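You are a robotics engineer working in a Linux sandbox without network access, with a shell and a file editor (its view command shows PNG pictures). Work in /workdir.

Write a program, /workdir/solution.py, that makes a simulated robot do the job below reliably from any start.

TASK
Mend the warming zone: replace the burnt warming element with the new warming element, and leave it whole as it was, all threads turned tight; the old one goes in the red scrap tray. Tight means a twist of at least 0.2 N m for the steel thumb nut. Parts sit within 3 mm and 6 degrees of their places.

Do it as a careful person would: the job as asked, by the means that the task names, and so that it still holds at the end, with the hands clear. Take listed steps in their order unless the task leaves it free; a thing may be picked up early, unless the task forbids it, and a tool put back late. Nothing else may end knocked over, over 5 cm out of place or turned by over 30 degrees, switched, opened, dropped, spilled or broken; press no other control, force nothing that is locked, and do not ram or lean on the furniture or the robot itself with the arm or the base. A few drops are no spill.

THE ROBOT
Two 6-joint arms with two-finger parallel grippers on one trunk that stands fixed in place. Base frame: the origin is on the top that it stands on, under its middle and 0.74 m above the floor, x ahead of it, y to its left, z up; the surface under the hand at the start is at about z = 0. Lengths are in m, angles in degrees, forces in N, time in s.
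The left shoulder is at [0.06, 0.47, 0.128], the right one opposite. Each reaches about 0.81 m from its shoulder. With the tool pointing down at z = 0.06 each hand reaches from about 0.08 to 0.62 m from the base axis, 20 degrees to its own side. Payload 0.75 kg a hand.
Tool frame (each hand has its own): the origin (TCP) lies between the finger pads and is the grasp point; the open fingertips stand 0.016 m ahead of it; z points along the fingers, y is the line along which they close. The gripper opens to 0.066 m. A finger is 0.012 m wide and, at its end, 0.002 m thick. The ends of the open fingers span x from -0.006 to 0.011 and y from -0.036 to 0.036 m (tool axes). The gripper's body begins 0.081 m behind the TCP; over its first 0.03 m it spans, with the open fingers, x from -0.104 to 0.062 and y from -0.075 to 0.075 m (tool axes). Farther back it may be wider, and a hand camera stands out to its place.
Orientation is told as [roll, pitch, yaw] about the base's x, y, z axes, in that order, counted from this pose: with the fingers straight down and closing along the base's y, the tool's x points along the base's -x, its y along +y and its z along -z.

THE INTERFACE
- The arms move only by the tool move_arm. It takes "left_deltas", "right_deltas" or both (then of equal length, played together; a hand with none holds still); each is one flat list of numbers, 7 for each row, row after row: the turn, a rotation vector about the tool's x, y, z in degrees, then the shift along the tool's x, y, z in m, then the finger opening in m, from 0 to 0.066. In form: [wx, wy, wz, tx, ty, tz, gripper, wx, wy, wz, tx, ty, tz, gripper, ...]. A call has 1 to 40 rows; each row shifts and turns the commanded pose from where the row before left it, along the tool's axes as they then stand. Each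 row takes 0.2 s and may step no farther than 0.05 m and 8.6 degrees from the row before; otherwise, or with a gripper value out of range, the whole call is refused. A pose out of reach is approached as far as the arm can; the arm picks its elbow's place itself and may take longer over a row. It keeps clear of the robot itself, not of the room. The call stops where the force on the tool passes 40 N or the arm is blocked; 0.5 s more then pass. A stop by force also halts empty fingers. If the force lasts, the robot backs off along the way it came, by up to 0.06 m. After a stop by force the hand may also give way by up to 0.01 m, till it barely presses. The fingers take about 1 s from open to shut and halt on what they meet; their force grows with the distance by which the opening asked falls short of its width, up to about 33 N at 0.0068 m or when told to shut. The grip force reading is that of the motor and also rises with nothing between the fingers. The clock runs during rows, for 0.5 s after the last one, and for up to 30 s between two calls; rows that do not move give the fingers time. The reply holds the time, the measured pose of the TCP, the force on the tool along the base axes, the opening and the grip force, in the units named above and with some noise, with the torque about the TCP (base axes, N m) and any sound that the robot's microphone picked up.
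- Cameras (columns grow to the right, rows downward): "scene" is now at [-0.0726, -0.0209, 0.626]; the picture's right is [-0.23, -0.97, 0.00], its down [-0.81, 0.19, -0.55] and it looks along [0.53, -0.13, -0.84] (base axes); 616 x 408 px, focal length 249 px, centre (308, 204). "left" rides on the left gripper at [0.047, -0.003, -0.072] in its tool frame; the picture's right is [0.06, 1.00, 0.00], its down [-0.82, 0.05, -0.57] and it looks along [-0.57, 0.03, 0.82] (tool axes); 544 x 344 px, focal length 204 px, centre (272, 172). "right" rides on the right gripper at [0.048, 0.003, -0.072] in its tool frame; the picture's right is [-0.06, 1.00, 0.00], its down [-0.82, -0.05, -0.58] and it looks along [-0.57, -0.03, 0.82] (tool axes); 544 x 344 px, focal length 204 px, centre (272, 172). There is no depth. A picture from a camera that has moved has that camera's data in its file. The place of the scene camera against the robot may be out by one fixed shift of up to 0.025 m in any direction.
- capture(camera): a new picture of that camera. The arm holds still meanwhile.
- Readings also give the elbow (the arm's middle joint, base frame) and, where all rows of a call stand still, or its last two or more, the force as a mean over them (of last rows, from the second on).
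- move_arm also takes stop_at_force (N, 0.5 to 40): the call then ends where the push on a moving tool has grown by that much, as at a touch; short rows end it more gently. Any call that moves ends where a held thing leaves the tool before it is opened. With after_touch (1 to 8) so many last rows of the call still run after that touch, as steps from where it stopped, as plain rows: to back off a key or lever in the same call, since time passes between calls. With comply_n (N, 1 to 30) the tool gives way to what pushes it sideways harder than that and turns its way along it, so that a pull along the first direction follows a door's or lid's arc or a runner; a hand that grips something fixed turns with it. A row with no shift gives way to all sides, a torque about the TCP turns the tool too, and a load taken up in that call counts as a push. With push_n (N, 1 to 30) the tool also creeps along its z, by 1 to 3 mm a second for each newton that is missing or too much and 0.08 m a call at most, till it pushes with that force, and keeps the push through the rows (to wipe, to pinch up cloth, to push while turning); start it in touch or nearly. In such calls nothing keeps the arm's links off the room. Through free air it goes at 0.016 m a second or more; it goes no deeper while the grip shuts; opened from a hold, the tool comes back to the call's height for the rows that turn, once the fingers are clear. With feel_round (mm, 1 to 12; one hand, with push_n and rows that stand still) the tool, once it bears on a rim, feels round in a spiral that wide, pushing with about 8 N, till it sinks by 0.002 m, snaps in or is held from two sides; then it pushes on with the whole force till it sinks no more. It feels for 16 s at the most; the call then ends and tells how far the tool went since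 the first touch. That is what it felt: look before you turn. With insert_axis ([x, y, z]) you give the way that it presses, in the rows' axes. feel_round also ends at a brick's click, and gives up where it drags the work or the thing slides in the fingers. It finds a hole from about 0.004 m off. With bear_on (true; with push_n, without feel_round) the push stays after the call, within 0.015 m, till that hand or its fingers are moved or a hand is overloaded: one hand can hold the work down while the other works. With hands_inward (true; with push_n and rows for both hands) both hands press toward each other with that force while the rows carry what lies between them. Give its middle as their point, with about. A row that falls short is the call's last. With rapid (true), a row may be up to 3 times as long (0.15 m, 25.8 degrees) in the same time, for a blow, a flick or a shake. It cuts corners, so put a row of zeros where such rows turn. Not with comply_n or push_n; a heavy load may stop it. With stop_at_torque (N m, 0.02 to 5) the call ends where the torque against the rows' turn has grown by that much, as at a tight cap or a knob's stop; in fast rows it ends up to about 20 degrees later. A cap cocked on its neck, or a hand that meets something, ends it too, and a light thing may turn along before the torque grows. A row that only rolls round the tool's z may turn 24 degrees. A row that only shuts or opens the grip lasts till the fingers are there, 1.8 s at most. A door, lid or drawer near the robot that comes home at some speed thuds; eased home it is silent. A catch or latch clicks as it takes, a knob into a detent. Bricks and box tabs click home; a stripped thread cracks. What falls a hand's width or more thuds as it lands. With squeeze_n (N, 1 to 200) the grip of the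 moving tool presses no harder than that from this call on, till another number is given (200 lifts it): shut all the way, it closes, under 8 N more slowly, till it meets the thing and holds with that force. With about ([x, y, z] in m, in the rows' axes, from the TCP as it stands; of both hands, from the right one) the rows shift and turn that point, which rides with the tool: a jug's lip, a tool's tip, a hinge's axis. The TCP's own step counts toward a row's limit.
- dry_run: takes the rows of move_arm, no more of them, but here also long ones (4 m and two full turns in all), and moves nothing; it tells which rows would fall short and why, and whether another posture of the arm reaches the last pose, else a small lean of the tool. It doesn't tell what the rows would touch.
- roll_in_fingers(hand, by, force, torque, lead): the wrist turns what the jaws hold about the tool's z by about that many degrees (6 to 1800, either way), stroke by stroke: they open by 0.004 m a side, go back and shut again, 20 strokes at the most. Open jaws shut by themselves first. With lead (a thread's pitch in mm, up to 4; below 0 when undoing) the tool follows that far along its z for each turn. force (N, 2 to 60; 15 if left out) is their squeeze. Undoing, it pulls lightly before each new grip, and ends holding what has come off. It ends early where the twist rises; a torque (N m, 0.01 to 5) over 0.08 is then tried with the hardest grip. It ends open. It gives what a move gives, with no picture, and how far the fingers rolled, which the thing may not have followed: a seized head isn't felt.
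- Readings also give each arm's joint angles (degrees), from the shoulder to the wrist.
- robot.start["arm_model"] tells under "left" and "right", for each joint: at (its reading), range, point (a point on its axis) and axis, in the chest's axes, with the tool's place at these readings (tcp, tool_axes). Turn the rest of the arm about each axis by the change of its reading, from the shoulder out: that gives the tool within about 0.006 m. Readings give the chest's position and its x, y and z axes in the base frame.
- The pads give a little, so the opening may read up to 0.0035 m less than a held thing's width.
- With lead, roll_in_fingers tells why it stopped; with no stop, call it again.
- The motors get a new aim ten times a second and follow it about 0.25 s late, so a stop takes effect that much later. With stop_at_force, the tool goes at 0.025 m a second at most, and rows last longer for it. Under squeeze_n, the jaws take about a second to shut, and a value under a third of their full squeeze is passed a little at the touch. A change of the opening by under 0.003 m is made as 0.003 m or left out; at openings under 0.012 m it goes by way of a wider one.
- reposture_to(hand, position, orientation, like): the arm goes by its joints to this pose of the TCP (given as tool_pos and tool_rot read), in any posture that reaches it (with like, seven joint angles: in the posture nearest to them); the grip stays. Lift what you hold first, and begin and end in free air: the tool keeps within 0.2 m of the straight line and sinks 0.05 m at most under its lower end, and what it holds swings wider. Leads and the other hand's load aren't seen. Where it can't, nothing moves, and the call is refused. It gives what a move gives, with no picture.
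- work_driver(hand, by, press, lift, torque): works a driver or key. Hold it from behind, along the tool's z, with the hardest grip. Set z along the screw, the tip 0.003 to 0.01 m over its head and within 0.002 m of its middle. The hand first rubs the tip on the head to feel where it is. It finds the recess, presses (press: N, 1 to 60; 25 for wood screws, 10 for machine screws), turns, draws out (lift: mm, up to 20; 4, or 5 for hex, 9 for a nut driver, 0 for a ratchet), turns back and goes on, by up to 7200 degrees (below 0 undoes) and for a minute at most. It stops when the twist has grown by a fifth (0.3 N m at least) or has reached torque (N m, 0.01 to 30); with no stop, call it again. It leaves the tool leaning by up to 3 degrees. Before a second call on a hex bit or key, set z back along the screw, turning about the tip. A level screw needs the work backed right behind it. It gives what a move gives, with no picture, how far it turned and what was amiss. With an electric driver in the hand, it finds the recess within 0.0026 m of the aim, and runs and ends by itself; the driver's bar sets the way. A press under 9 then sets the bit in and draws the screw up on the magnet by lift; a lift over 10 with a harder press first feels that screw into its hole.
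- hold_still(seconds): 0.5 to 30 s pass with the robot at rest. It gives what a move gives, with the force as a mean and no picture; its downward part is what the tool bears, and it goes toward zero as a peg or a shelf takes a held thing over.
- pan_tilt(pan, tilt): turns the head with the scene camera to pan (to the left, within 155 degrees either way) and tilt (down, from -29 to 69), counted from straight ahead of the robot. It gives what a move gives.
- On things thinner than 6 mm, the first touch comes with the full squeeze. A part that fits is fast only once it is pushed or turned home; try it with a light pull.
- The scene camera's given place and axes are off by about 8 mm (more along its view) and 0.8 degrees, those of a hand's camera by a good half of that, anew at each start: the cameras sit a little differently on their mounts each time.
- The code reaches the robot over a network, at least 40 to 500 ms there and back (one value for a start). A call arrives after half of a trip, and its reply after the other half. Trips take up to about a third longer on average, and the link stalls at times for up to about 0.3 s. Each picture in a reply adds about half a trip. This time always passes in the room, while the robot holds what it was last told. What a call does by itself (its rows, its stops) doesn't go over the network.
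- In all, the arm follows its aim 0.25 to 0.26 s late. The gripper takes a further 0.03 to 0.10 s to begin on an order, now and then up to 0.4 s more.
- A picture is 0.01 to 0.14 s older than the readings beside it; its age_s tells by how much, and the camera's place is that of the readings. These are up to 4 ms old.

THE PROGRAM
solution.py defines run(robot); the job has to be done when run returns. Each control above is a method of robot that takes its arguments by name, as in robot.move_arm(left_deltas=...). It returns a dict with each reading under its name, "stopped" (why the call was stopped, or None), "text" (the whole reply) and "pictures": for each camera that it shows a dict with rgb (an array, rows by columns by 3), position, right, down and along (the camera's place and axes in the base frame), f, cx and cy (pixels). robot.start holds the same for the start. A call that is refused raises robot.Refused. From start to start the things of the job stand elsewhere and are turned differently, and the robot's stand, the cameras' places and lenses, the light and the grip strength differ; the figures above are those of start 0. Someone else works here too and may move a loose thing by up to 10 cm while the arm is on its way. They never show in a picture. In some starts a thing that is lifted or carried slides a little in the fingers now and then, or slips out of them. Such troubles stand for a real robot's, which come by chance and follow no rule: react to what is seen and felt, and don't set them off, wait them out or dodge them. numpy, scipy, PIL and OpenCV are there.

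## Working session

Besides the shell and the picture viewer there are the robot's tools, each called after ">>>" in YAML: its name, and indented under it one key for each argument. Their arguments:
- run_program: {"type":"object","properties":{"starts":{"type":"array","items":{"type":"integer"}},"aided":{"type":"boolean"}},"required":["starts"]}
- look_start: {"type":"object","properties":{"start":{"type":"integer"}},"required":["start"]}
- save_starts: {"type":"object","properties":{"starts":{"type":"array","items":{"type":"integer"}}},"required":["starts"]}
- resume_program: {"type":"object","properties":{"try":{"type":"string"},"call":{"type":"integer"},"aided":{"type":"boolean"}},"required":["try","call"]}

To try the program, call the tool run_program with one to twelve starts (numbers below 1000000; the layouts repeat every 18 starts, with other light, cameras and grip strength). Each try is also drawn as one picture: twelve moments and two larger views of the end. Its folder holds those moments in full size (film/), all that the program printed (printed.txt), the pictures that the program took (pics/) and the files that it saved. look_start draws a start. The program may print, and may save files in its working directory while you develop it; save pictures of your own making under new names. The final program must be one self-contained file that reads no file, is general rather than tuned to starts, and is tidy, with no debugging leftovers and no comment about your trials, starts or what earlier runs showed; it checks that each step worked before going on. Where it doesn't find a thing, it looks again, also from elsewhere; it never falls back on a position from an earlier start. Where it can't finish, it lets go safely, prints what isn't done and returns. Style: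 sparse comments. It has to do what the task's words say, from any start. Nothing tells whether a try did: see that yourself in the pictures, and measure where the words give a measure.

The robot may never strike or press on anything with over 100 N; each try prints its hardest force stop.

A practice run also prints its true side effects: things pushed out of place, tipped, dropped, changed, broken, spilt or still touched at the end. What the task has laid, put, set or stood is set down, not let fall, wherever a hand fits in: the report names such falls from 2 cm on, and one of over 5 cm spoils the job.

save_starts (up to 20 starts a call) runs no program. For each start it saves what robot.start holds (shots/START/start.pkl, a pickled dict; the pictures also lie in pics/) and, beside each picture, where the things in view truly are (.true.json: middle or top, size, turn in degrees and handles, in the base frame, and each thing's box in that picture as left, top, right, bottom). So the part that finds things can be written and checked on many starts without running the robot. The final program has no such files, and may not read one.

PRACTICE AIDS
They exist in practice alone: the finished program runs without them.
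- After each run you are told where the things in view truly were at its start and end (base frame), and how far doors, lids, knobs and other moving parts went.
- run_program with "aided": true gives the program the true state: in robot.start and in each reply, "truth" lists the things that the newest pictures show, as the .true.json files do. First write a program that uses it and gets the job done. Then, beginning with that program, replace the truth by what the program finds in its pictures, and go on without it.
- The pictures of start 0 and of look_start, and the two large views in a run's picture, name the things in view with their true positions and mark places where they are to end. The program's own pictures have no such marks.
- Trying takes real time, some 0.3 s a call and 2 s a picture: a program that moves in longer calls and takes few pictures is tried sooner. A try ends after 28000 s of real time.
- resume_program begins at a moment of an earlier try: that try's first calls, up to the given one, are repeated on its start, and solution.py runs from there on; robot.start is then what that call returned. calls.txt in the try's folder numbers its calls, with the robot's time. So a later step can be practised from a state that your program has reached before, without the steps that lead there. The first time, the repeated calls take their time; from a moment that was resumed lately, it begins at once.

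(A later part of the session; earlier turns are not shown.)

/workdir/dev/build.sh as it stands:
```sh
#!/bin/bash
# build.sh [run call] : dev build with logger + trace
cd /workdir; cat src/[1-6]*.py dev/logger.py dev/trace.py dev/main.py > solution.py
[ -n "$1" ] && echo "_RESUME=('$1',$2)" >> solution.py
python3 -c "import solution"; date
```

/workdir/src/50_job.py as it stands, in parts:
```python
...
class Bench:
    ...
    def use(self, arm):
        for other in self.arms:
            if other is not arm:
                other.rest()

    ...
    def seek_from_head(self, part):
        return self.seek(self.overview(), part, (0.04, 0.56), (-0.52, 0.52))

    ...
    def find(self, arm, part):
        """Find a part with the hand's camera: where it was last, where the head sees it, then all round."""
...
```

```bash
cd /workdir && cat src/50_job.py
```

```text
# ---------------------------------------------------------------- the bench

class Part:
    def __init__(self, name, shape, rest=np.eye(4)):
        self.name, self.shape, self.rest, self.pose = name, shape, rest, None


def level(T, height=0.0):
    return frame([T[0, 3], T[1, 3], height], euler(yaw=yaw_of(T)))


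def rim_grasps():
    """Hand poses on an element's wall; the first two keep the terminal in the camera's sight."""
    ways = [(148, 1), (-148, -1)] + [(a, s) for a in (135, -135, 45, -45) for s in (1, -1)]
    return [at(yaw=a) @ hand([0.0602, 0, 0.0325], -90 * s) @ at(x=-1) for a, s in ways]


def head_grasps():
    """Hand poses on the limiter's head, leaning more and more toward the rod for a longer reach."""
    return [at(z=7, pitch=-lean) @ hand([0, 0, 0.016], 0) @ at(x=-1) for lean in (0, 10, 20, 30)]


def finger_points(opening):
    return np.array([(x, side * (opening / 2 / MM + y), 16 - h) for h in (0, 8, 16, 26, 38) for side in (1, -1)
                     for x, y in ((-3 - 0.36 * h, 1 + 0.1 * h), (7 + 0.2 * h, 2 + 0.43 * h))]) * MM


class Bench:
    """What is known of the things on the table, and the means to find, take and carry them."""

    def __init__(self, robot):
        self.robot = robot
        self.arms = self.left, self.right = Arm(robot, "left"), Arm(robot, "right")
        self.board = None
        self.burnt, self.new = Part("burnt element", BURNT_ELEMENT), Part("new element", NEW_ELEMENT)
        self.limiter, self.tray = Part("limiter", LIMITER, LIMITER_REST), Part("scrap tray", TRAY)
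        self.clamps = {arm: Part(f"{arm.side} clamp", CLAMP) for arm in self.arms}
        self.nuts = {arm: Part(f"{arm.side} nut", NUT) for arm in self.arms}
        self.parts = [self.burnt, self.new, self.limiter, self.tray, *self.clamps.values(), *self.nuts.values()]

    def things(self, *without):
        return [(part.shape.solids, part.pose) for part in self.parts if part.pose is not None and part not in without]

    def obstacles(self, *without):
        return self.things(*without) + [(BOARD.solids, self.board), (ROBOT, np.eye(4))]

    def stud(self, arm):
        """The frame of the stud on this arm's side, x toward the element."""
        return self.board @ at(y=STUD_Y * arm.sign, yaw=-90 * arm.sign)

    def use(self, arm):
        for other in self.arms:
            if other is not arm:
                other.rest()

    def overview(self):
        """A picture from the head, set in place by the board."""
        for pan, tilt in ((0, 60), (18, 55), (-18, 55), (0, 45)):
            self.robot.pan_tilt(pan=pan, tilt=tilt)
            view = View(self.robot.capture(camera="scene")["pictures"]["scene"])
            fit = search(view, BOARD, lying(BOARD, np.eye(4), (0.15, 0.55), (-0.35, 0.35)),
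                         spread([10, 10, 15], [0.8, 0.8, 3]), keep=3)
            if fit.share > 0.4 and fit.likeness > 0.45:
                self.board = level(fit.pose) if self.board is None else self.board
                view.pose = self.board @ inv(fit.pose) @ view.pose
                return view
        raise Trouble("the warming zone isn't in sight")

    def anchor(self, arm):
        """Tie an arm's readings to the board; the first arm also says where the board stands."""
        self.use(arm)
        for x, y, z, yaw in ((-50, 50, 220, -45), (-60, 10, 170, 0), (0, 70, 150, -90)):
            arm.move(self.board @ hand(np.array([x, y * arm.sign, z]) * MM, yaw * arm.sign))
            if not any(other.drift.seen for other in self.arms):
                view, (bx, by) = arm.picture(), self.board[:2, 3]
                fit = search(view, BOARD, lying(BOARD, np.eye(4), (bx - 0.07, bx + 0.07), (by - 0.07, by + 0.07)),
                             spread(12, 3), keep=3)
                if fit.share > 0.4:
                    self.board = frame((arm.pose - self.board @ inv(fit.pose) @ arm.pose)[:3, 3] * [1, 1, 0]) @ self.board
            self.look(arm)
        if len(arm.drift.seen) < 2:
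            raise Trouble(f"the {arm.side} hand doesn't see the warming zone")

    def look(self, arm):
        """A picture from the hand, which brings up to date where the hand is and how it holds its load."""
        view = arm.picture()
        if arm.load:
            self.watch(arm, view)
        if np.linalg.norm((view.eye - self.board[:3, 3])[:2]) < 0.3:
            arm.locate(view, self.board, self.things(self.tray))
        if arm.load:
            arm.load.pose = view.pose @ inv(arm.mount) @ arm.hold
        return view

    def check_hold(self, arm):
        part = arm.load
        part.pose = arm.pose @ arm.hold
        if arm.width < 0.004:
            arm.load = None
            raise Trouble(f"the {part.name} has left the fingers")

    def watch(self, arm, view):
        self.check_hold(arm)
        blocked = view.blocked
        view.blocked = blocked & (arm.load is not self.limiter)
        fit = follow(view, arm.load.shape, arm.load.pose, arm.hold)
        view.blocked = blocked
        if fit.share > 0.45:
            arm.hold = inv(arm.pose) @ fit.pose
            arm.load.pose = fit.pose

    def seek(self, view, part, x, y):
        """Search a stretch of the table for a part, lying flat or else propped on something."""
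        others = self.things(part, self.tray)
        fit = search(view, part.shape, lying(part.shape, part.rest, x, y), spread([6, 6, 3], [1, 1, 6]), others)
        if part.pose is not None:
            other = search(view, part.shape, part.pose[None], spread(2, 1), others)
            fit = other if other.merit > fit.merit - 0.05 else fit
        if fit.share < 0.72 and part is not self.tray:
            poses = np.concatenate([lying(part.shape, raised(part.rest, z), x, y) for z in (0.0, 0.014, 0.028)])
            other = search(view, part.shape, poses, spread([6, 6, 10], [8, 8, 6]), others)
            fit = other if other.merit > fit.merit + 0.08 else fit
        if fit.share < 0.35 or fit.likeness < 0.3 or fit.merit < 0.9:
            return False
        part.pose = fit.pose
        return True

    def seek_from_head(self, part):
        return self.seek(self.overview(), part, (0.04, 0.56), (-0.52, 0.52))

    def hover(self, arm, point, yaw, height=0.2):
        """Look down on a point, from as near to it as the arm gets."""
        arm.rise()
        inward = unit((arm.chain.points[0] - point) * [1, 1, 0])
        for back, turn in product(np.arange(0, 0.25, 0.02), (0, 25, -25)):
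            goal = hand([*(point + back * inward)[:2], height], yaw + turn) @ at(x=15)
            if arm.reaches(goal) and clearance([(ROBOT, np.eye(4))], apply(goal, PALM)).min() > 0:
                arm.move(goal, grip=Arm.OPEN)
                return self.look(arm)
        raise Trouble(f"the {arm.side} hand can't look at {np.round(point, 2)}")

    def find(self, arm, part):
        """Find a part with the hand's camera: where it was last, where the head sees it, then all round."""
        self.use(arm)

        def places():
            if part.pose is not None:
                yield part.pose[:3, 3]
            arm.rest()
            if self.seek_from_head(part):
                yield part.pose[:3, 3]
            for x, y in ((0.3, 0.3), (0.17, 0.22), (0.17, 0.05), (0.33, 0.1), (0.28, -0.05)):
                yield np.array([x, y * arm.sign, 0])

        for place in places():
            bearing = np.degrees(np.arctan2(*(place - arm.chain.points[0])[1::-1]))
            for turn in (0, 90 * arm.sign):
                view = self.hover(arm, place, bearing + turn)
                if self.seek(view, part, *(place[:2, None] + [-0.15, 0.15])):
                    if np.linalg.norm((part.pose[:3, 3] - place)[:2]) < 0.035:
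                        return
                    place = part.pose[:3, 3]
                    if self.seek(self.hover(arm, place, bearing + turn), part, *(place[:2, None] + [-0.05, 0.05])):
                        return
        raise Trouble(f"the {part.name} isn't to be found")

    def track(self, view, part, shift=2.5, turn=1.5):
        fit = Fit(view, part.shape, part.pose, spread(shift, turn), self.things(part, self.tray), (8, 5, 3, 2, 2))
        if fit.share < 0.4:
            raise Trouble(f"the {part.name} isn't where it was")
        part.pose = fit.pose

    def choose_grasp(self, arm, part, grasps, opening, target):
        """The first grasp that has room here and at the target; failing that, the roomiest here."""
        def room(pose, grasp, opening):
            T = pose @ grasp
            if not arm.reaches(T) or not arm.reaches(raised(T, 0.04)):
                return -1.0
            return clearance(self.obstacles(part, self.tray), apply(T, np.r_[finger_points(opening), PALM])).min()

        for grasp in grasps:
            if room(part.pose, grasp, opening) > 2 * MM and (target is None or room(target, grasp, opening) >= 0):
                return grasp
        grasp = max(grasps, key=lambda grasp: room(part.pose, grasp, opening))
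        if room(part.pose, grasp, opening) < 0:
            raise Trouble(f"the {part.name} is out of the {arm.side} hand's reach")
        return grasp

    def take(self, arm, part, target=None):
        """Grip a part that has just been seen, following it on the way down."""
        grasps, opening, width = (head_grasps(), 0.056, 0.0367) if part is self.limiter else (rim_grasps(), 0.026, 0.0086)
        grasp = self.choose_grasp(arm, part, grasps, opening, target)
        above = part.pose @ grasp
        arm.move(frame([*arm.pose[:2, 3], max(arm.pose[2, 3], 0.125)], above[:3, :3]), grip=opening)
        for height in (55, 24):
            goal = part.pose @ grasp @ at(z=-height)
            if height < 30 or arm.reaches(goal, 0.003):
                arm.settle(goal, 1.2, 1 + (height < 30), speed=0.1)
                self.track(self.look(arm), part)
        arm.settle(part.pose @ grasp @ at(z=-22), 1.2, 2)
        arm.settle(part.pose @ grasp, 0.9, 2, upright=0.8, speed=0.03)
        self.track(self.look(arm), part, 1.5, 1.0)
        if arm.settle(part.pose @ grasp, 0.8, 3, upright=0.8) > 3:
            raise Trouble(f"the fingers don't get round the {part.name}")
        arm.jaws(0.0, squeeze_n=200)
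        if abs(arm.width - width) > 0.004:
            arm.jaws(opening)
            raise Trouble(f"the fingers missed the {part.name}")
        arm.load, arm.hold = part, inv(arm.pose) @ part.pose
        self.look(arm)

    def release(self, arm):
        if arm.load:
            arm.load.pose = arm.pose @ arm.hold
        arm.aim([arm.q + arm.bias])
        arm.jaws(min(arm.width + 0.012, Arm.OPEN))
        arm.load = None
        arm.move(arm.pose @ at(z=-24), speed=0.05)

    def route(self, arm, target):
        """Poses of the load on the lowest way that passes over everything."""
        start, grasp, obstacles = arm.load.pose, inv(arm.hold), self.obstacles(arm.load)
        end = arm.posture(raised(target, 0.02) @ grasp)
        if arm.chain.room(end) < 1:
            raise Trouble(f"the {arm.side} hand can't bring the {arm.load.name} there")
        turn = arm.turn(arm.q, end)
        turn += wrap(yaw_of(target) - yaw_of(start) - turn)
        lean = rotvec(start[:3, :3].T @ euler(yaw=-turn) @ target[:3, :3])
        a, b = start[:3, 3], target[:3, 3]
        side = np.sign(apply(inv(self.board), a + b - self.board[:3, 3])[1])
        arc = apply(self.board, np.array([(-60, 10), (-105, 65), (-105, 130)]) @ [[1, 0, 0], [0, side, 0]] * MM)
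        best = None
        for via, pace in product(([], arc, arc[::-1]), ((0, 1), (0, 0.4), (0.6, 1))):
            corners = np.array([a, *via, b]) * [1, 1, 0]
            length = np.r_[0, np.cumsum(np.linalg.norm(np.diff(corners, axis=0), axis=1))] + 1e-6
            n = int(max(length[-1] / 0.02, abs(turn) / (pace[1] - pace[0]) / 7, 2))
            poses = [frame([np.interp(k * length[-1], length, c) for c in corners.T],
                           euler(yaw=turn * np.interp(k, pace, (0, 1))) @ start[:3, :3]
                           @ Rotation.from_rotvec(lean * min(1, 3 * k)).as_matrix()) for k in np.linspace(0, 1, n + 1)]
            points = np.concatenate([apply(T, arm.load.shape.underside) for T in poses])
            height = next((z for z in np.arange(max(a[2], b[2]) + 0.012, 0.15, 0.004) if z + points[:, 2].min() > 0.012
                           and clearance(obstacles, points + z * UP).min() > 0.011), None)
            if height is None:
                continue
            cost, poses = height + 0.05 * length[-1], [raised(T, height) for T in poses]
            palms = np.concatenate([apply(T @ grasp, PALM) for T in poses])
            cost += 0.1 * (clearance(obstacles, palms).min() <= 0)
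            if best is None or cost < best[0] - 1e-4:
                try:
                    arm.plan([T @ grasp for T in poses], 1.0, 200.0)
                    best = cost, poses
                except Trouble:
                    continue
        if best is None:
            raise Trouble(f"there is no free way for the {arm.load.name}")
        return best[1]

    def carry(self, arm, target):
        """Bring the load over its target, checking the hold on the way."""
        for _ in range(5):
            poses, hold = self.route(arm, target), arm.hold
            for leg in [poses[:1], *np.array_split(poses[1:], len(poses) // 14 + 1)]:
                arm.move(*(T @ inv(arm.hold) for T in leg), speed=0.11 if len(leg) > 1 else 0.05)
                if len(leg) == 1:
                    arm.settle(leg[0] @ inv(arm.hold), 2.5, 1, upright=1)
                self.look(arm)
                if apart(hold, arm.hold, 0.12) > 0.008:
                    break
            else:
                return
        raise Trouble(f"the {arm.load.name} keeps sliding")

    def bring(self, arm, target, tolerance, looks=3, point=np.zeros(3)):
        """Hold the load at a pose, as the camera sees it."""
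        for _ in range(looks):
            arm.settle(target @ inv(arm.hold), tolerance, 3, 0.35, apply(arm.hold, point), speed=0.04)
            self.look(arm)
            miss = untwist(inv(target @ frame(point)) @ arm.load.pose @ frame(point))
            if np.linalg.norm(miss * [1, 1, 0.35, 0.03, 0.03, 0.05]) < 1.2 * tolerance * MM:
                return

    def set_down(self, arm, target):
        self.carry(arm, target)
        self.bring(arm, raised(target, 0.009), 2.0, 1)
        arm.feel(-18)
        self.release(arm)

    def free_spot(self, arm):
        """A pose for the load on bare table, well away from other things and not far off."""
        part, grasp = arm.load, inv(arm.hold)
        poses = np.array([at(x, y, yaw=yaw) @ part.rest for x in range(100, int(self.board[0, 3] / MM) + 60, 15)
                          for y in range(-300, 301, 20) for yaw in range(0, 360, 30)])
        body = np.r_[part.shape.underside[::3], apply(grasp, finger_points(arm.width + 0.02)[:4])]
        points = (body @ poses[:, :3, :3].transpose(0, 2, 1) + poses[:, None, :3, 3]) * [1, 1, 0] + 0.005 * UP
        room = clearance(self.obstacles(part), points.reshape(-1, 3)).reshape(len(poses), -1).min(1)
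        room[(points[..., 0].min(1) < 0.06) | (points[..., 0].max(1) > self.board[0, 3] + 0.1)] = 0
        far = np.array([apart(part.pose, T) for T in poses])
        for i in np.argsort(0.1 * far - np.minimum(room, 0.045))[:300]:
            T = poses[i] @ grasp
            if room[i] > 0.012 and arm.reaches(T, 0.1) and clearance(self.obstacles(part), apply(T, PALM)).min() > 0:
                try:
                    self.route(arm, poses[i])
                    return poses[i]
                except Trouble:
                    continue
        raise Trouble(f"there is no room to put the {part.name} down")
```

```bash
cd /workdir && cat src/60_steps.py dev/logger.py dev/trace.py dev/main.py
```

```text
# ---------------------------------------------------------------- the repair

class Repair(Bench):
    """The nuts are only backed off, so that the clamps lift over their cheeks and swing aside on their studs."""

    SLACKEN, SWING, STROKE = 5.6, 90.0, 315.0
    TIGHT = 0.4

    def __init__(self, robot):
        super().__init__(robot)
        self.backed = {arm: 0.0 for arm in self.arms}

    def survey(self):
        for arm in self.arms:
            arm.calibrate()
        self.overview()
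        self.anchor(self.left)
        self.burnt.pose, self.limiter.pose = self.board @ ELEMENT_SEAT, self.board @ LIMITER_SEAT
        for arm in self.arms:
            self.clamps[arm].pose, self.nuts[arm].pose = (self.stud(arm) @ at(z=z) for z in (CLAMP_Z, NUT_Z))

    def come_to_stud(self, arm):
        self.use(arm)
        if len(arm.drift.seen) < 2:
            self.anchor(arm)
        above = self.stud(arm) @ hand([0, 0, 0.115], 0)
        if np.linalg.norm(gap(above, arm.pose)[:2]) > 0.04:
            arm.rise()
        arm.move(above, grip=0.04)
        return self.look(arm)

    def grip_nut(self, arm, ahead, squeeze):
        """Grip the nut with the wrist placed so that it can turn by that many degrees."""
        self.nuts[arm].pose = self.stud(arm) @ at(z=NUT_Z + self.backed[arm])
        low = arm.pose[2, 3] < self.nuts[arm].pose[2, 3] + 0.03
        arm.roll(-ahead / 2 - np.degrees(arm.q[5]) * np.sign(arm.chain.axes[5, 2]))
        goal = hand(apply(self.nuts[arm].pose, [0, 0, 0.02]), heading(arm.pose))
        if not low:
            arm.settle(raised(goal, 0.02), 1.5, 1)
            self.look(arm)
        if arm.settle(goal, 0.9, 3, speed=0.03) > 3:
            raise Trouble(f"the fingers don't get round the {arm.side} nut")
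        arm.jaws(0.0, squeeze_n=squeeze)
        if abs(arm.width - 0.0243) > 0.0025:
            arm.jaws(0.04)
            raise Trouble(f"the fingers missed the {arm.side} nut")
        arm.aim([arm.q + arm.bias])

    def back_off(self, arm, height):
        while height - self.backed[arm] > 0.03:
            by = min(self.STROKE, (height - self.backed[arm]) / PITCH * 360 + 2)
            self.grip_nut(arm, by, 200)
            went = arm.roll(by)
            arm.jaws(0.036)
            self.backed[arm] += (went - 2) / 360 * PITCH
            if went < by / 2:
                raise Trouble(f"the {arm.side} nut doesn't turn")
        arm.move(raised(arm.pose, 0.025), speed=0.06, grip=0.04)

    def find_clamp(self, arm, view):
        """The clamp's angle from its place, outward."""
        clamp, stud = self.clamps[arm], self.stud(arm)
        guesses = [at(z=CLAMP_Z)] + [at(z=CLAMP_Z + CHEEK, yaw=a * arm.sign) for a in range(-16, 130, 8)]
        fit = max((Fit(view, CLAMP, stud @ guess, spread(0.5, [0.7, 0.7, 5]), self.things(clamp), (4, 3, 2))
                   for guess in guesses), key=lambda fit: fit.support / (fit.seen + 15))
        if fit.share > 0.45:
            clamp.pose = fit.pose
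        return yaw_of(inv(stud) @ clamp.pose) * arm.sign

    def swing(self, arm, angle):
        """Take the clamp by its free end and turn it about the stud, just above the cheeks."""
        clamp, stud = self.clamps[arm], self.stud(arm)
        grasp = hand([0.029, 0, 0.0185], 0)

        def held(a, lift):
            return stud @ at(z=CLAMP_Z + lift, yaw=a * arm.sign) @ grasp

        now = yaw_of(inv(stud) @ clamp.pose) * arm.sign
        arm.move(held(now, 42), grip=0.044)
        now = self.find_clamp(arm, self.look(arm))
        lift = clamp.pose[2, 3] / MM - CLAMP_Z
        if abs(now - angle) < (20 if angle else 4.5) and (angle or lift < 2):
            return True
        arm.settle(held(now, lift + 18), 1.5, 1, speed=0.06)
        arm.settle(held(now, lift), 0.8, 3, upright=0.8, speed=0.03)
        arm.jaws(0.0, squeeze_n=200)
        if abs(arm.width - 0.021) > 0.002:
            self.release(arm)
            raise Trouble(f"the fingers missed the {clamp.name}")
        grasp = inv(stud @ at(z=CLAMP_Z + lift, yaw=now * arm.sign)) @ arm.pose
        lift += arm.feel(CHEEK + 1.2 - lift)
        for _ in range(3):
            if lift < CHEEK + 0.5:
                lift += arm.feel(CHEEK + 1.2 - lift)
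        print('   lift',lift,arm.force)
        first = now + np.clip(angle - now, -10, 10)
        arm.move(held(first, CHEEK + 1.2), spin=15)
        print('   first',arm.moment,arm.width)
        if abs(arm.moment[2]) < 0.3:
            arm.move(*(held(a, CHEEK + 0.8) for a in np.linspace(first, angle, 13)[1:]))
        now = yaw_of(inv(stud) @ arm.pose @ inv(grasp)) * arm.sign
        if not angle:
            arm.settle(held(0, CHEEK), 0.7, 2)
            print('   drop',arm.feel(-CHEEK - 4))
        clamp.pose = stud @ at(z=CLAMP_Z + CHEEK * (now > 12), yaw=now * arm.sign)
        self.release(arm)
        return False

    def unclamp(self, arm):
        self.come_to_stud(arm)
        for more in (0, 0, 0.4, 0.6):
            if more or self.backed[arm] < self.SLACKEN - 0.1:
                self.back_off(arm, max(self.SLACKEN, self.backed[arm] + more))
            if self.swing(arm, self.SWING) or self.swing(arm, self.SWING):
                return
        raise Trouble(f"the {arm.side} clamp doesn't swing aside")

    def limiter_arm(self):
        return min(self.arms, key=lambda arm: np.linalg.norm((self.board @ LIMITER_SEAT)[:3, 3] - arm.chain.points[0]))

    def offset(self, part, seat):
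        """Millimetres sideways and upward, and degrees, that a part is off its seat."""
        miss = untwist(inv(self.board @ seat) @ part.pose)
        return np.linalg.norm(miss[:2]) / MM, miss[2] / MM, np.degrees(np.linalg.norm(miss[3:]))

    def unplug_limiter(self):
        arm, limiter = self.limiter_arm(), self.limiter
        if not arm.load:
            self.find(arm, limiter)
            if clearance([(BOARD.solids, self.board)], apply(limiter.pose, LIMITER.underside) * [1, 1, 0]).min() > 0:
                return
            self.take(arm, limiter)
        if self.offset(limiter, LIMITER_SEAT)[0] < 3:
            start = arm.pose[2, 3]
            arm.feel(PIN + 2)
            print('   pull',arm.pose[2,3]-start,arm.force)
            for _ in range(8):
                if arm.pose[2, 3] - start < 0.004:
                    arm.aim([arm.q + arm.lead + arm.strain(4 * UP)])
                    print('   pull',arm.pose[2,3]-start,arm.force)
            self.look(arm)
            if self.offset(limiter, LIMITER_SEAT)[1] < 2.5:
                self.release(arm)
                raise Trouble("the limiter doesn't come out")
        self.set_down(arm, self.free_spot(arm))

    def in_tray(self):
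        local = inv(self.tray.pose) @ self.burnt.pose
        return np.abs(local[:2, 3]).max() < 0.035 and local[2, 3] < 0.014 and tilt_of(local) < 7

    def scrap_burnt(self):
        arm = self.right
        self.use(arm)
        if not arm.load:
            arm.rest()
            if not self.seek_from_head(self.tray):
                self.find(arm, self.tray)
            self.find(arm, self.burnt)
            self.take(arm, self.burnt)

        def target():
            choices = [level(self.tray.pose, 0.004) @ at(yaw=a) @ at(x=3) for a in (45, 135, 225, 315)]
            choices = [T for T in choices if arm.reaches(T @ inv(arm.hold))] or choices
            return min(choices, key=lambda T: abs(wrap(yaw_of(T) - yaw_of(self.burnt.pose))))

        self.carry(arm, target())
        self.bring(arm, raised(target(), 0.009), 2.0, 1)
        print('   down',arm.feel(-18))
        self.release(arm)

    def fit_new(self):
        arm, seat = self.left, self.board @ ELEMENT_SEAT
        if not arm.load:
            self.find(arm, self.new)
            self.take(arm, self.new, seat)
        self.carry(arm, seat)
        for _ in range(5):
            self.bring(arm, raised(seat, 0.012), 0.5, 4, np.array([-0.03, 0, 0]))
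            print('   hover',fm(untwist(inv(seat)@self.new.pose)))
            arm.feel(-18)
            self.look(arm)
            print('   down',fm(untwist(inv(seat)@self.new.pose)),arm.force)
            aside, above, turned = self.offset(self.new, ELEMENT_SEAT)
            if aside < 2 and above < 2 and turned < 3:
                break
        self.release(arm)

    def plug_limiter(self):
        arm, seat = self.limiter_arm(), self.board @ LIMITER_SEAT
        if not arm.load:
            self.find(arm, self.limiter)
            self.take(arm, self.limiter, seat)
        self.carry(arm, seat)
        for _ in range(6):
            self.bring(arm, seat @ at(z=PIN + 2.5), 0.35, 4, -PIN * MM * UP)
            print('   hover',fm(untwist(inv(seat)@self.limiter.pose)))
            arm.feel(-PIN - 6, step=2)
            self.look(arm)
            print('   down',fm(untwist(inv(seat)@self.limiter.pose)),arm.force)
            if self.offset(self.limiter, LIMITER_SEAT)[1] < PIN - 2:
                break
        for _ in range(6):
            arm.aim([arm.q + arm.lead + arm.strain(-4 * UP)]);st(arm,'push')
        self.look(arm)
        print('   down',fm(untwist(inv(seat)@self.limiter.pose)),arm.force)
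        self.release(arm)

    def clamp(self, arm):
        self.come_to_stud(arm)
        if not any(self.swing(arm, 0) for _ in range(3)):
            raise Trouble(f"the {arm.side} clamp doesn't go back")

    def tighten(self, arm):
        self.come_to_stud(arm)
        while self.backed[arm] > 0.45:
            by = -min(self.STROKE, (self.backed[arm] - 0.4) / PITCH * 360)
            self.grip_nut(arm, by, 12)
            self.backed[arm] += (arm.roll(by) + 2) / 360 * PITCH
            print('   run',arm.moment)
            arm.jaws(0.036)
        self.grip_nut(arm, -300, 200)
        tot=0
        for k in range(60):
            tot+=arm.roll(-(10 if k<10 else 3 if arm.moment[2]<.12 else 1));print('   tq',round(tot,1),arm.moment[2],arm.width)
            if arm.moment[2]>.45: break
        self.release(arm)

    def steps(self):
        yield "finding the warming zone", self.survey
        for arm in self.arms:
            yield f"freeing the {arm.side} clamp", lambda arm=arm: self.unclamp(arm)
        yield "taking out the limiter", self.unplug_limiter
        yield "scrapping the burnt element", self.scrap_burnt
        yield "fitting the new element", self.fit_new
        yield "plugging in the limiter", self.plug_limiter
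        for arm in self.arms:
            yield f"putting back the {arm.side} clamp", lambda arm=arm: self.clamp(arm)
            yield f"tightening the {arm.side} nut", lambda arm=arm: self.tighten(arm)
import pickle as _pk, cv2 as _cv
_RESUME=None
class Logged:
    def __init__(s,robot):
        s._r=robot;s.start=robot.start;s.Refused=robot.Refused;s.n=0;s._old=[]
        if _RESUME:
            old=[e for e in _pk.load(open(f'/workdir/runs/{_RESUME[0]}/log.pkl','rb')) if e[0]!='note'][:_RESUME[1]+1]
            for e in old:
                for v in e[2]['pictures'].values(): v['rgb']=_cv.imdecode(v['rgb'],1)
            s.start=old[0][2];s._old=old[1:]
        s.log=[('start',{},s._pack(s.start))]
    def _pack(s,r):
        r=dict(r);r['pictures']={k:{**v,'rgb':_cv.imencode('.png',v['rgb'])[1]} for k,v in r.get('pictures',{}).items()};return r
    def note(s,tag,data): s.log.append(('note',tag,data))
    def __getattr__(s,name):
        f=getattr(s._r,name)
        def g(**kw):
            s.n+=1
            if s._old:
                e=s._old.pop(0);assert e[0]==name,('replay differs',s.n,e[0],name);r=e[2]
                if not s._old: print('==== LIVE from',s.n)
            else: r=f(**kw)
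            s.log.append((name,kw,{**s._pack(r),'call':s.n}));return r
        return g
    def save(s): _pk.dump(s.log,open('log.pkl','wb'))
def run(robot):
    r=Logged(robot)
    try: main(r)
    finally: r.save()
np.set_printoptions(suppress=True,precision=2,linewidth=200)
def fm(e): return np.r_[e[:3]*1e3,np.degrees(e[3:])].round(1)
def st(a,tag=''): print('  ',tag,a.side,'p',a.pose[:3,3]*1e3,'F',a.force,'M',a.moment,'w',a.width,a.stopped or '',[l for l in a.text.split('\n') if 'heard' in l])
_OFF={'burnt element':('burnt',(-8,0,15)),'new element':('new warm',(-8,0,15)),'limiter':('limiter',(-68,0,7)),'scrap tray':('tray',(0,0,15)),'left clamp':('clamp',(13.7,0,5)),'right clamp':('clamp',(13.7,0,5)),'left nut':('nut',(0,0,7.6)),'right nut':('nut',(0,0,7.6))}
def terr(job,part):
    e=[e for e in job.robot.log if e[0]=='capture'][-1][2].get('truth')
    if not e or part.pose is None: return ''
    n,o=_OFF[part.name];c=apply(part.pose,np.array(o)*MM);sh=getattr(job,'_shift',None)
    t=[t for t in e if n in t['name'] and 'centre' in t]
    if not t: return 'T-'
    b=[t for t in job.robot.start['truth'] if 'burnt' in t['name']][0];Bt=frame(np.array(b['centre'])*[1,1,0]+[.008,0,0]);W=Bt@inv(job.board)
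    c=apply(W,c);t=min(t,key=lambda t:np.linalg.norm(c-t['centre']))
    return 'err %s yaw %.0f tilt %.0f/%s'%(((c-t['centre'])*1e3).round(1),wrap(yaw_of(W@part.pose)-t['yaw']-(0 if n=='clamp' else 90),90 if n=='tray' else 360),tilt_of(part.pose),t['tilt'])
def _wrap(cls,name,after):
    f=getattr(cls,name)
    def g(self,*a,**k):
        r=f(self,*a,**k);after(self,r,*a,**k);return r
    setattr(cls,name,g)
_last={}
_search=search
def search(*a,**k):
    r=_search(*a,**k);_last['s']=_last.get('s',[])[-2:]+[r];return r
_wrap(Fit,'__init__',lambda s,r,*a,**k:_last.update(f=s))
def _p(s,*a): print('  ',s.robot.n,*a)
_wrap(Bench,'seek',lambda s,r,v,p,*a:_p(s,'seek',p.name,r,['%.2f+%.2f'%(f.share,f.likeness) for f in _last['s']],terr(s,p)))
_wrap(Bench,'track',lambda s,r,v,p,*a:_p(s,'track',p.name,'%.2f+%.2f'%(_last['f'].share,_last['f'].likeness),terr(s,p)))
_wrap(Bench,'look',lambda s,r,a:a.load and _p(s,'hold',fm(untwist(a.hold@inv(_last.setdefault(('h',a.load.name),a.hold)))),terr(s,a.load)))
_wrap(Bench,'release',lambda s,r,a:[_last.pop(k) for k in list(_last) if k[0]=='h'])
_wrap(Bench,'route',lambda s,r,a,t:_p(s,'route n',len(r),'z %.3f'%r[0][2,3],'to',t[:3,3],round(yaw_of(t))))
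_wrap(Repair,'find_clamp',lambda s,r,a,v:_p(s,'clamp %.1f z %.1f'%(r,s.clamps[a].pose[2,3]*1e3),terr(s,s.clamps[a])))
_wrap(Arm,'settle',lambda s,r,g,tol=.7,*a,**k:s.robot.note('settle',(tol,r)))
_wrap(Arm,'trim',lambda s,r,m,w:s.robot.note('trim',np.linalg.norm(w@m)*1e3))
_wrap(Arm,'locate',lambda s,r,*a:s.robot.note('locate',(r,_last['f'].share,_last['f'].support)))
_wrap(Arm,'take',lambda s,r,rep:[_p(s,s.side,l) for l in rep['text'].split('\n') if 'heard' in l]+[_p(s,s.side,'STOP',s.stopped)if s.stopped else 0])
def main(robot):
    job=Repair(robot)
    for name,step in job.steps():
        print(robot.n,name);step()
    for a in job.arms: a.rest()
```

```bash
cd /workdir && dev/build.sh
```

```text
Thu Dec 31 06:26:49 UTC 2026
```

>>> run_program:
  starts: [0]
  aided: true

```text
start 0: the program crashed; ended at 465 s after 254 calls; force stops 1, the hardest at 43 N; side effects: warmer limiter is still touched; picture: runs/011_start0/film.png
truly, at the start (base frame, m): new warming element middle [0.198, 0.26, 0.015], turned -35.0 degrees; hold-down clamp middle [0.283, 0.096, 0.049], turned -90.0 degrees; hold-down clamp middle [0.283, -0.066, 0.049], turned 90.0 degrees; heat limiter middle [0.299, 0.015, 0.041], turned -90.0 degrees; steel thumb nut middle [0.283, 0.11, 0.062], turned -90.0 degrees; steel thumb nut middle [0.283, -0.08, 0.062], turned -90.0 degrees; burnt warming element middle [0.275, 0.015, 0.029], turned -90.0 degrees; red scrap tray top [0.304, -0.334, 0.004], turned -107.0 degrees; warming zone leaflet middle [0.524, 0.049, 0.133], turned -89.0 degrees; red scrap tray middle [0.304, -0.334, 0.015], turned -107.0 degrees
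truly, at the end (base frame, m): new warming element middle [0.198, 0.26, 0.015], turned -35.0 degrees; hold-down clamp middle [0.296, 0.11, 0.053], turned -1.0 degrees; hold-down clamp middle [0.297, -0.081, 0.053], turned 0.0 degrees; heat limiter middle [0.256, 0.22, 0.031], turned -91.0 degrees; steel thumb nut middle [0.283, 0.11, 0.067], turned 140.0 degrees; steel thumb nut middle [0.283, -0.08, 0.067], turned 141.0 degrees; burnt warming element middle [0.301, -0.34, 0.019], turned -63.0 degrees; red scrap tray top [0.304, -0.334, 0.004], turned -108.0 degrees; red scrap tray middle [0.304, -0.334, 0.015], turned -108.0 degrees; white burner switch middle [0.237, -0.561, 0.026], turned -97.0 degrees; white burner switch middle [0.332, -0.56, 0.026], turned -84.0 degrees; warming zone leaflet middle [0.524, 0.049, 0.133], turned -89.0 degrees; brown burner switch middle [0.237, -0.645, 0.026], turned -86.0 degrees; red pilot light middle [0.413, -0.613, 0.018], turned 90.0 degrees; brown burner switch middle [0.332, -0.645, 0.026], turned -93.0 degrees; lamp holder middle [0.413, -0.635, 0.01], turned -90.0 degrees
ement 0.78+0.44 err [-0.2  0.4  0.7] yaw 0 tilt 1/0
   220 track burnt element 0.71+0.31 err [-0.2  0.   0. ] yaw 0 tilt 0/0
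   222 hold [-0. -0.  0.  0.  0.  0.] err [-0.7  0.2  0.6] yaw 1 tilt 1/0
   222 route n 23 z 0.042 to [ 0.31 -0.34  0.  ] 27
   226 hold [-0.2 -0.7  0.8 -0.  -0.5 -0.1] err [-0.1 -0.3 -0.3] yaw 1 tilt 0/0
   228 hold [-0.3 -0.7  1.  -0.1 -0.2 -0.1] err [-1.1  0.   0.7] yaw 0 tilt 1/1
   230 hold [ 0.  -0.4 -0.4 -0.6 -0.8 -0.4] err [-0.4 -0.5  1.8] yaw 1 tilt 1/1
   232 hold [ 0.1 -0.4 -0.5 -0.7 -0.9 -0.5] err [-0.   0.1  1.4] yaw 0 tilt 0/0
   down -6.100000000000001
239 fitting the new element
   243 seek new element True ['0.71+0.39', '0.88+0.88', '0.87+0.95'] err [ 0.3 -0.2  2.1] yaw 0 tilt 1/0
   245 seek new element True ['0.87+0.95', '0.88+0.91', '0.88+0.91'] err [0.  0.4 0.7] yaw 0 tilt 1/0
   249 track new element 0.79+0.58 err [-0.3 -0.5  0.7] yaw 0 tilt 1/0
   251 track new element 0.78+0.44 err [ 0.2 -0.6  0.3] yaw 0 tilt 0/0
   254 left STOP stopped in row 6 (left hand): the force on the tool passed its limit at 43 N (the readings are from after the stop); the commanded pose is now the measured one
Traceback (most recent call last):
  File "solution.py", line 1461, in run
    try: main(r)
         ~~~~^^^
  File "solution.py", line 1500, in main
    print(robot.n,name);step()
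                        ~~~~^^
  File "solution.py", line 1370, in fit_new
    self.take(arm, self.new, seat)
    ~~~~~~~~~^^^^^^^^^^^^^^^^^^^^^
  File "solution.py", line 1088, in take
    arm.settle(part.pose @ grasp, 0.9, 2, upright=0.8, speed=0.03)
    ~~~~~~~~~~^^^^^^^^^^^^^^^^^^^^^^^^^^^^^^^^^^^^^^^^^^^^^^^^^^^^
  File "solution.py", line 1479, in g
    r=f(self,*a,**k);after(self,r,*a,**k);return r
  File "solution.py", line 802, in settle
    self.move(goal, **options)
    ~~~~~~~~~^^^^^^^^^^^^^^^^^
  File "solution.py", line 779, in move
    self.aim(postures, grip, **options)
    ~~~~~~~~^^^^^^^^^^^^^^^^^^^^^^^^^^^
  File "solution.py", line 767, in aim
    raise Trouble(f"the {self.side} hand was stopped: {self.stopped}")
<run_path>.Trouble: the left hand was stopped: stopped in row 6 (left hand): the force on the tool passed its limit at 43 N (the readings are from after the stop); the commanded pose is now the measured one
```

View /workdir/runs/011_start0/film.png

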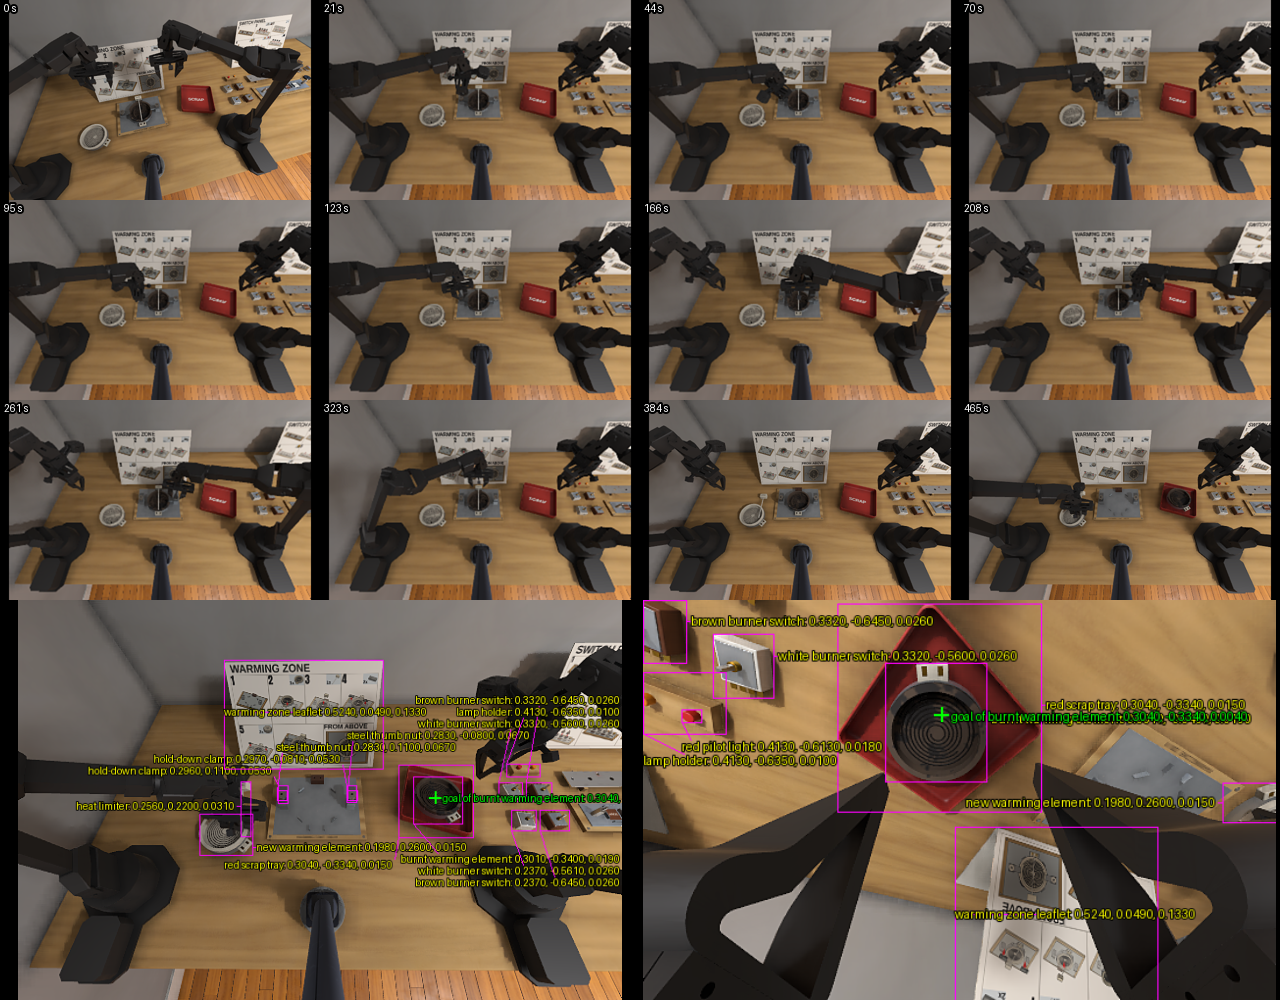

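```bash
cd /workdir && cat runs/011_start0/printed.txt | head -90; cat dev/calls.py
```

```text
0 finding the warming zone
13 freeing the left clamp
   66 clamp -0.3 z 44.1 err [-0.2  0.5  0.2] yaw -0 tilt 0/0
   lift 5.648057800419904 [-0.5 -0.2 -7.2]
   first [ 0.14  0.07 -0.03] 0.0209
   80 clamp 90.6 z 47.5 err [ 0.5  0.3 -0.6] yaw 2 tilt 1/0
80 freeing the right clamp
   139 clamp -0.3 z 44.3 err [ 0.2 -0.3  0.4] yaw 0 tilt 0/0
   lift 6.128206078965762 [ 2.   4.5 -6.5]
   first [ 0.12 -0.05  0.02] 0.0209
   156 clamp 90.2 z 47.5 err [ 0.2  0.4 -0.7] yaw -0 tilt 1/4
156 taking out the limiter
   160 seek limiter True ['0.74+0.75', '0.70+0.41', '0.86+0.93'] err [-0.   0.2 -0.2] yaw 0 tilt 1/0
   164 track limiter 0.98+0.62 err [-0.1 -0.2 -1.7] yaw 0 tilt 1/0
   168 track limiter 0.95+0.56 err [ 0.   0.1 -2.1] yaw -0 tilt 1/0
   174 track limiter 0.93+0.51 err [-0.   0.1 -1.3] yaw -0 tilt 1/0
   178 hold [ 0. -0.  0.  0.  0.  0.] err [-0.1  0.2 -1.5] yaw -0 tilt 1/0
   179 left heard: pop
   pull 0.009801335269764136 [-0.6 -1.3 -2.8]
   184 hold [ 0.1  0.  -0.2  0.1 -0.1 -0. ] err [-0.2  0.3 -1.4] yaw -0 tilt 1/0
   184 route n 23 z 0.067 to [0.33 0.22 0.01] 0
   184 route n 23 z 0.067 to [0.33 0.22 0.01] 0
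   187 hold [ 0.2  0.1 -0.6  0.2 -0.2 -0.1] err [ 0.5  0.6 -1.1] yaw 0 tilt 1/0
   189 hold [-0.1  0.   0.1  0.7 -0.2  0.2] err [ 1.1  1.1 -1.8] yaw -0 tilt 9/8
   191 hold [-0.1  0.   0.6  1.  -0.7  0.3] err [ 1.5 -0.2 -2.4] yaw -1 tilt 8/7
   194 hold [-0.6  0.   0.   0.4  3.  -0.2] err [ 2.6  0.1 -6.1] yaw -0 tilt 5/1
203 scrapping the burnt element
   207 seek scrap tray True ['0.83+0.49', '0.85+0.88', '0.66+0.59'] err [ 3.  -3.1 -6.1] yaw -1 tilt 2/0
   209 seek burnt element True ['0.47+0.51', '0.71+0.50', '0.67+0.52'] err [ 0.3  0.2 -0.1] yaw 0 tilt 0/0
   213 track burnt element 0.77+0.50 err [-0.2  0.3  1.1] yaw 0 tilt 1/0
   216 track burnt element 0.78+0.44 err [-0.2  0.4  0.7] yaw 0 tilt 1/0
   220 track burnt element 0.71+0.31 err [-0.2  0.   0. ] yaw 0 tilt 0/0
   222 hold [-0. -0.  0.  0.  0.  0.] err [-0.7  0.2  0.6] yaw 1 tilt 1/0
   222 route n 23 z 0.042 to [ 0.31 -0.34  0.  ] 27
   226 hold [-0.2 -0.7  0.8 -0.  -0.5 -0.1] err [-0.1 -0.3 -0.3] yaw 1 tilt 0/0
   228 hold [-0.3 -0.7  1.  -0.1 -0.2 -0.1] err [-1.1  0.   0.7] yaw 0 tilt 1/1
   230 hold [ 0.  -0.4 -0.4 -0.6 -0.8 -0.4] err [-0.4 -0.5  1.8] yaw 1 tilt 1/1
   232 hold [ 0.1 -0.4 -0.5 -0.7 -0.9 -0.5] err [-0.   0.1  1.4] yaw 0 tilt 0/0
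   down -6.100000000000001
239 fitting the new element
   243 seek new element True ['0.71+0.39', '0.88+0.88', '0.87+0.95'] err [ 0.3 -0.2  2.1] yaw 0 tilt 1/0
   245 seek new element True ['0.87+0.95', '0.88+0.91', '0.88+0.91'] err [0.  0.4 0.7] yaw 0 tilt 1/0
   249 track new element 0.79+0.58 err [-0.3 -0.5  0.7] yaw 0 tilt 1/0
   251 track new element 0.78+0.44 err [ 0.2 -0.6  0.3] yaw 0 tilt 0/0
   254 left STOP stopped in row 6 (left hand): the force on the tool passed its limit at 43 N (the readings are from after the stop); the commanded pose is now the measured one
Traceback (most recent call last):
  File "solution.py", line 1461, in run
    try: main(r)
         ~~~~^^^
  File "solution.py", line 1500, in main
    print(robot.n,name);step()
                        ~~~~^^
  File "solution.py", line 1370, in fit_new
    self.take(arm, self.new, seat)
    ~~~~~~~~~^^^^^^^^^^^^^^^^^^^^^
  File "solution.py", line 1088, in take
    arm.settle(part.pose @ grasp, 0.9, 2, upright=0.8, speed=0.03)
    ~~~~~~~~~~^^^^^^^^^^^^^^^^^^^^^^^^^^^^^^^^^^^^^^^^^^^^^^^^^^^^
  File "solution.py", line 1479, in g
    r=f(self,*a,**k);after(self,r,*a,**k);return r
  File "solution.py", line 802, in settle
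    self.move(goal, **options)
    ~~~~~~~~~^^^^^^^^^^^^^^^^^
  File "solution.py", line 779, in move
    self.aim(postures, grip, **options)
    ~~~~~~~~^^^^^^^^^^^^^^^^^^^^^^^^^^^
  File "solution.py", line 767, in aim
    raise Trouble(f"the {self.side} hand was stopped: {self.stopped}")
<run_path>.Trouble: the left hand was stopped: stopped in row 6 (left hand): the force on the tool passed its limit at 43 N (the readings are from after the stop); the commanded pose is now the measured one
import sys,pickle,cv2,numpy as np
from PIL import Image,ImageDraw
# calls.py run cols scale call... -> /tmp/a.png
log=[e for e in pickle.load(open(f'/workdir/runs/{sys.argv[1]}/log.pkl','rb')) if e[0]=='capture'];cols=int(sys.argv[2]);sc=float(sys.argv[3]);ims=[]
for c in sys.argv[4:]:
    e=min(log,key=lambda e:abs(e[2]['call']-int(c)));k,v=list(e[2]['pictures'].items())[0]
    i=Image.fromarray(cv2.imdecode(v['rgb'],1));i=i.resize((int(544*sc),int(544*sc*i.height/i.width)),Image.LANCZOS);ImageDraw.Draw(i).text((3,3),f"{e[2]['call']} {k}",fill=(0,255,0));ims.append(i)
w=max(i.width for i in ims);h=max(i.height for i in ims);W=Image.new('RGB',(w*cols,h*((len(ims)+cols-1)//cols)))
for j,i in enumerate(ims): W.paste(i,(w*(j%cols),h*(j//cols)))
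W.save('/tmp/a.png')
```

```bash
cd /workdir && python3 dev/calls.py 011_start0 3 0.85 160 178 191 194 209 220 232 245 251
```

```text
(no output)
```

View /tmp/a.png

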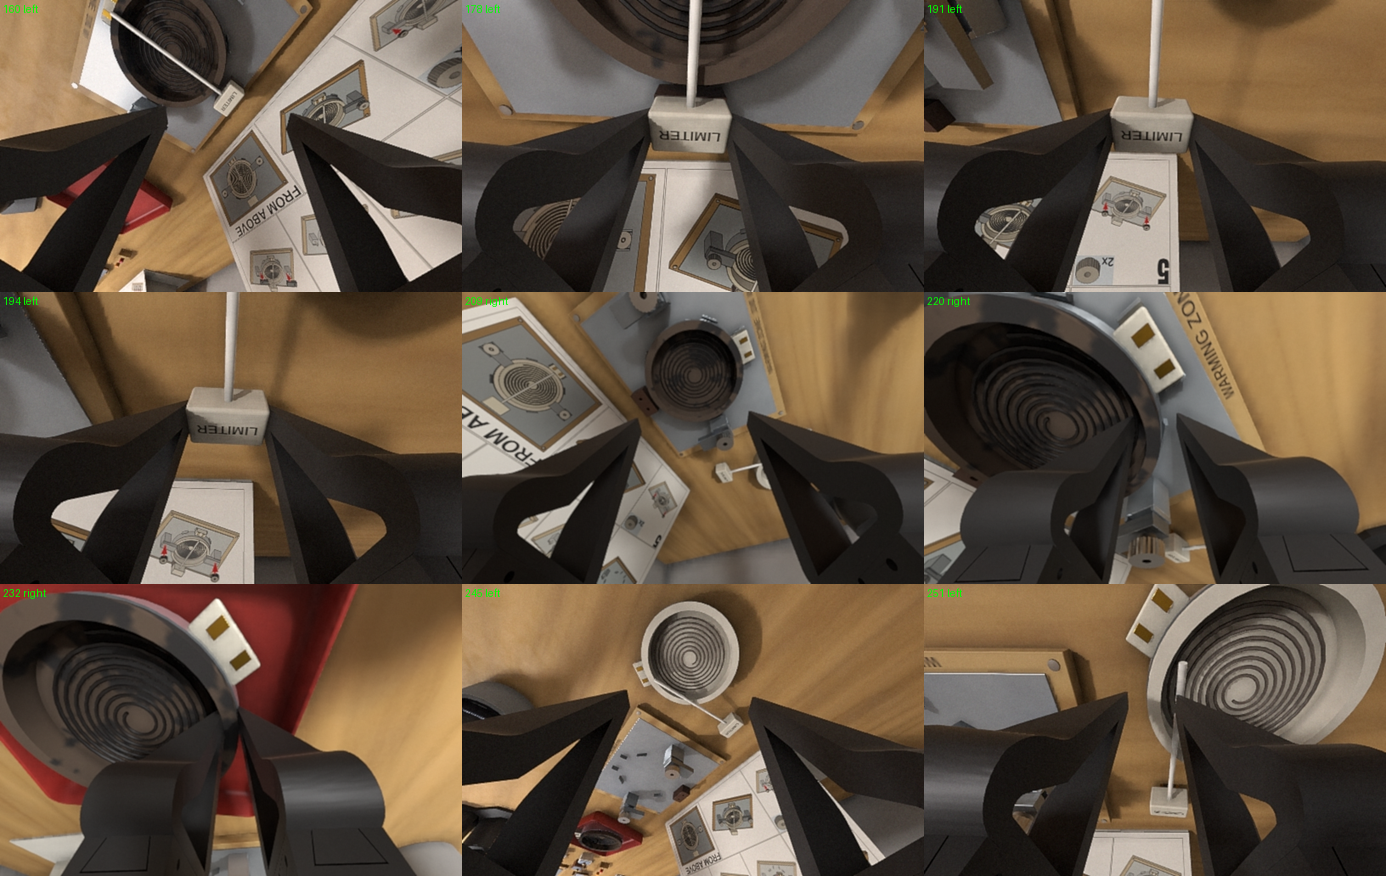

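```bash
cd /workdir && python3 - <<'E'
import re
p='src/60_steps.py';s=open(p).read()
s=s.replace("""        if not arm.load:
            self.find(arm, limiter)
            if clearance""","""        if not arm.load:
            self.take_stock()
            self.find(arm, limiter)
            if clearance""")
s=s.replace("""    def come_to_stud(self, arm):""","""    def take_stock(self):
        self.use(None)
        for part, arm in ((self.new, self.left), (self.tray, self.right)):
            if not self.seek_from_head(part):
                self.find(arm, part)

    def come_to_stud(self, arm):""")
open(p,'w').write(s)
E
dev/build.sh 011_start0 156
```

```text
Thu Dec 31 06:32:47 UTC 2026
```

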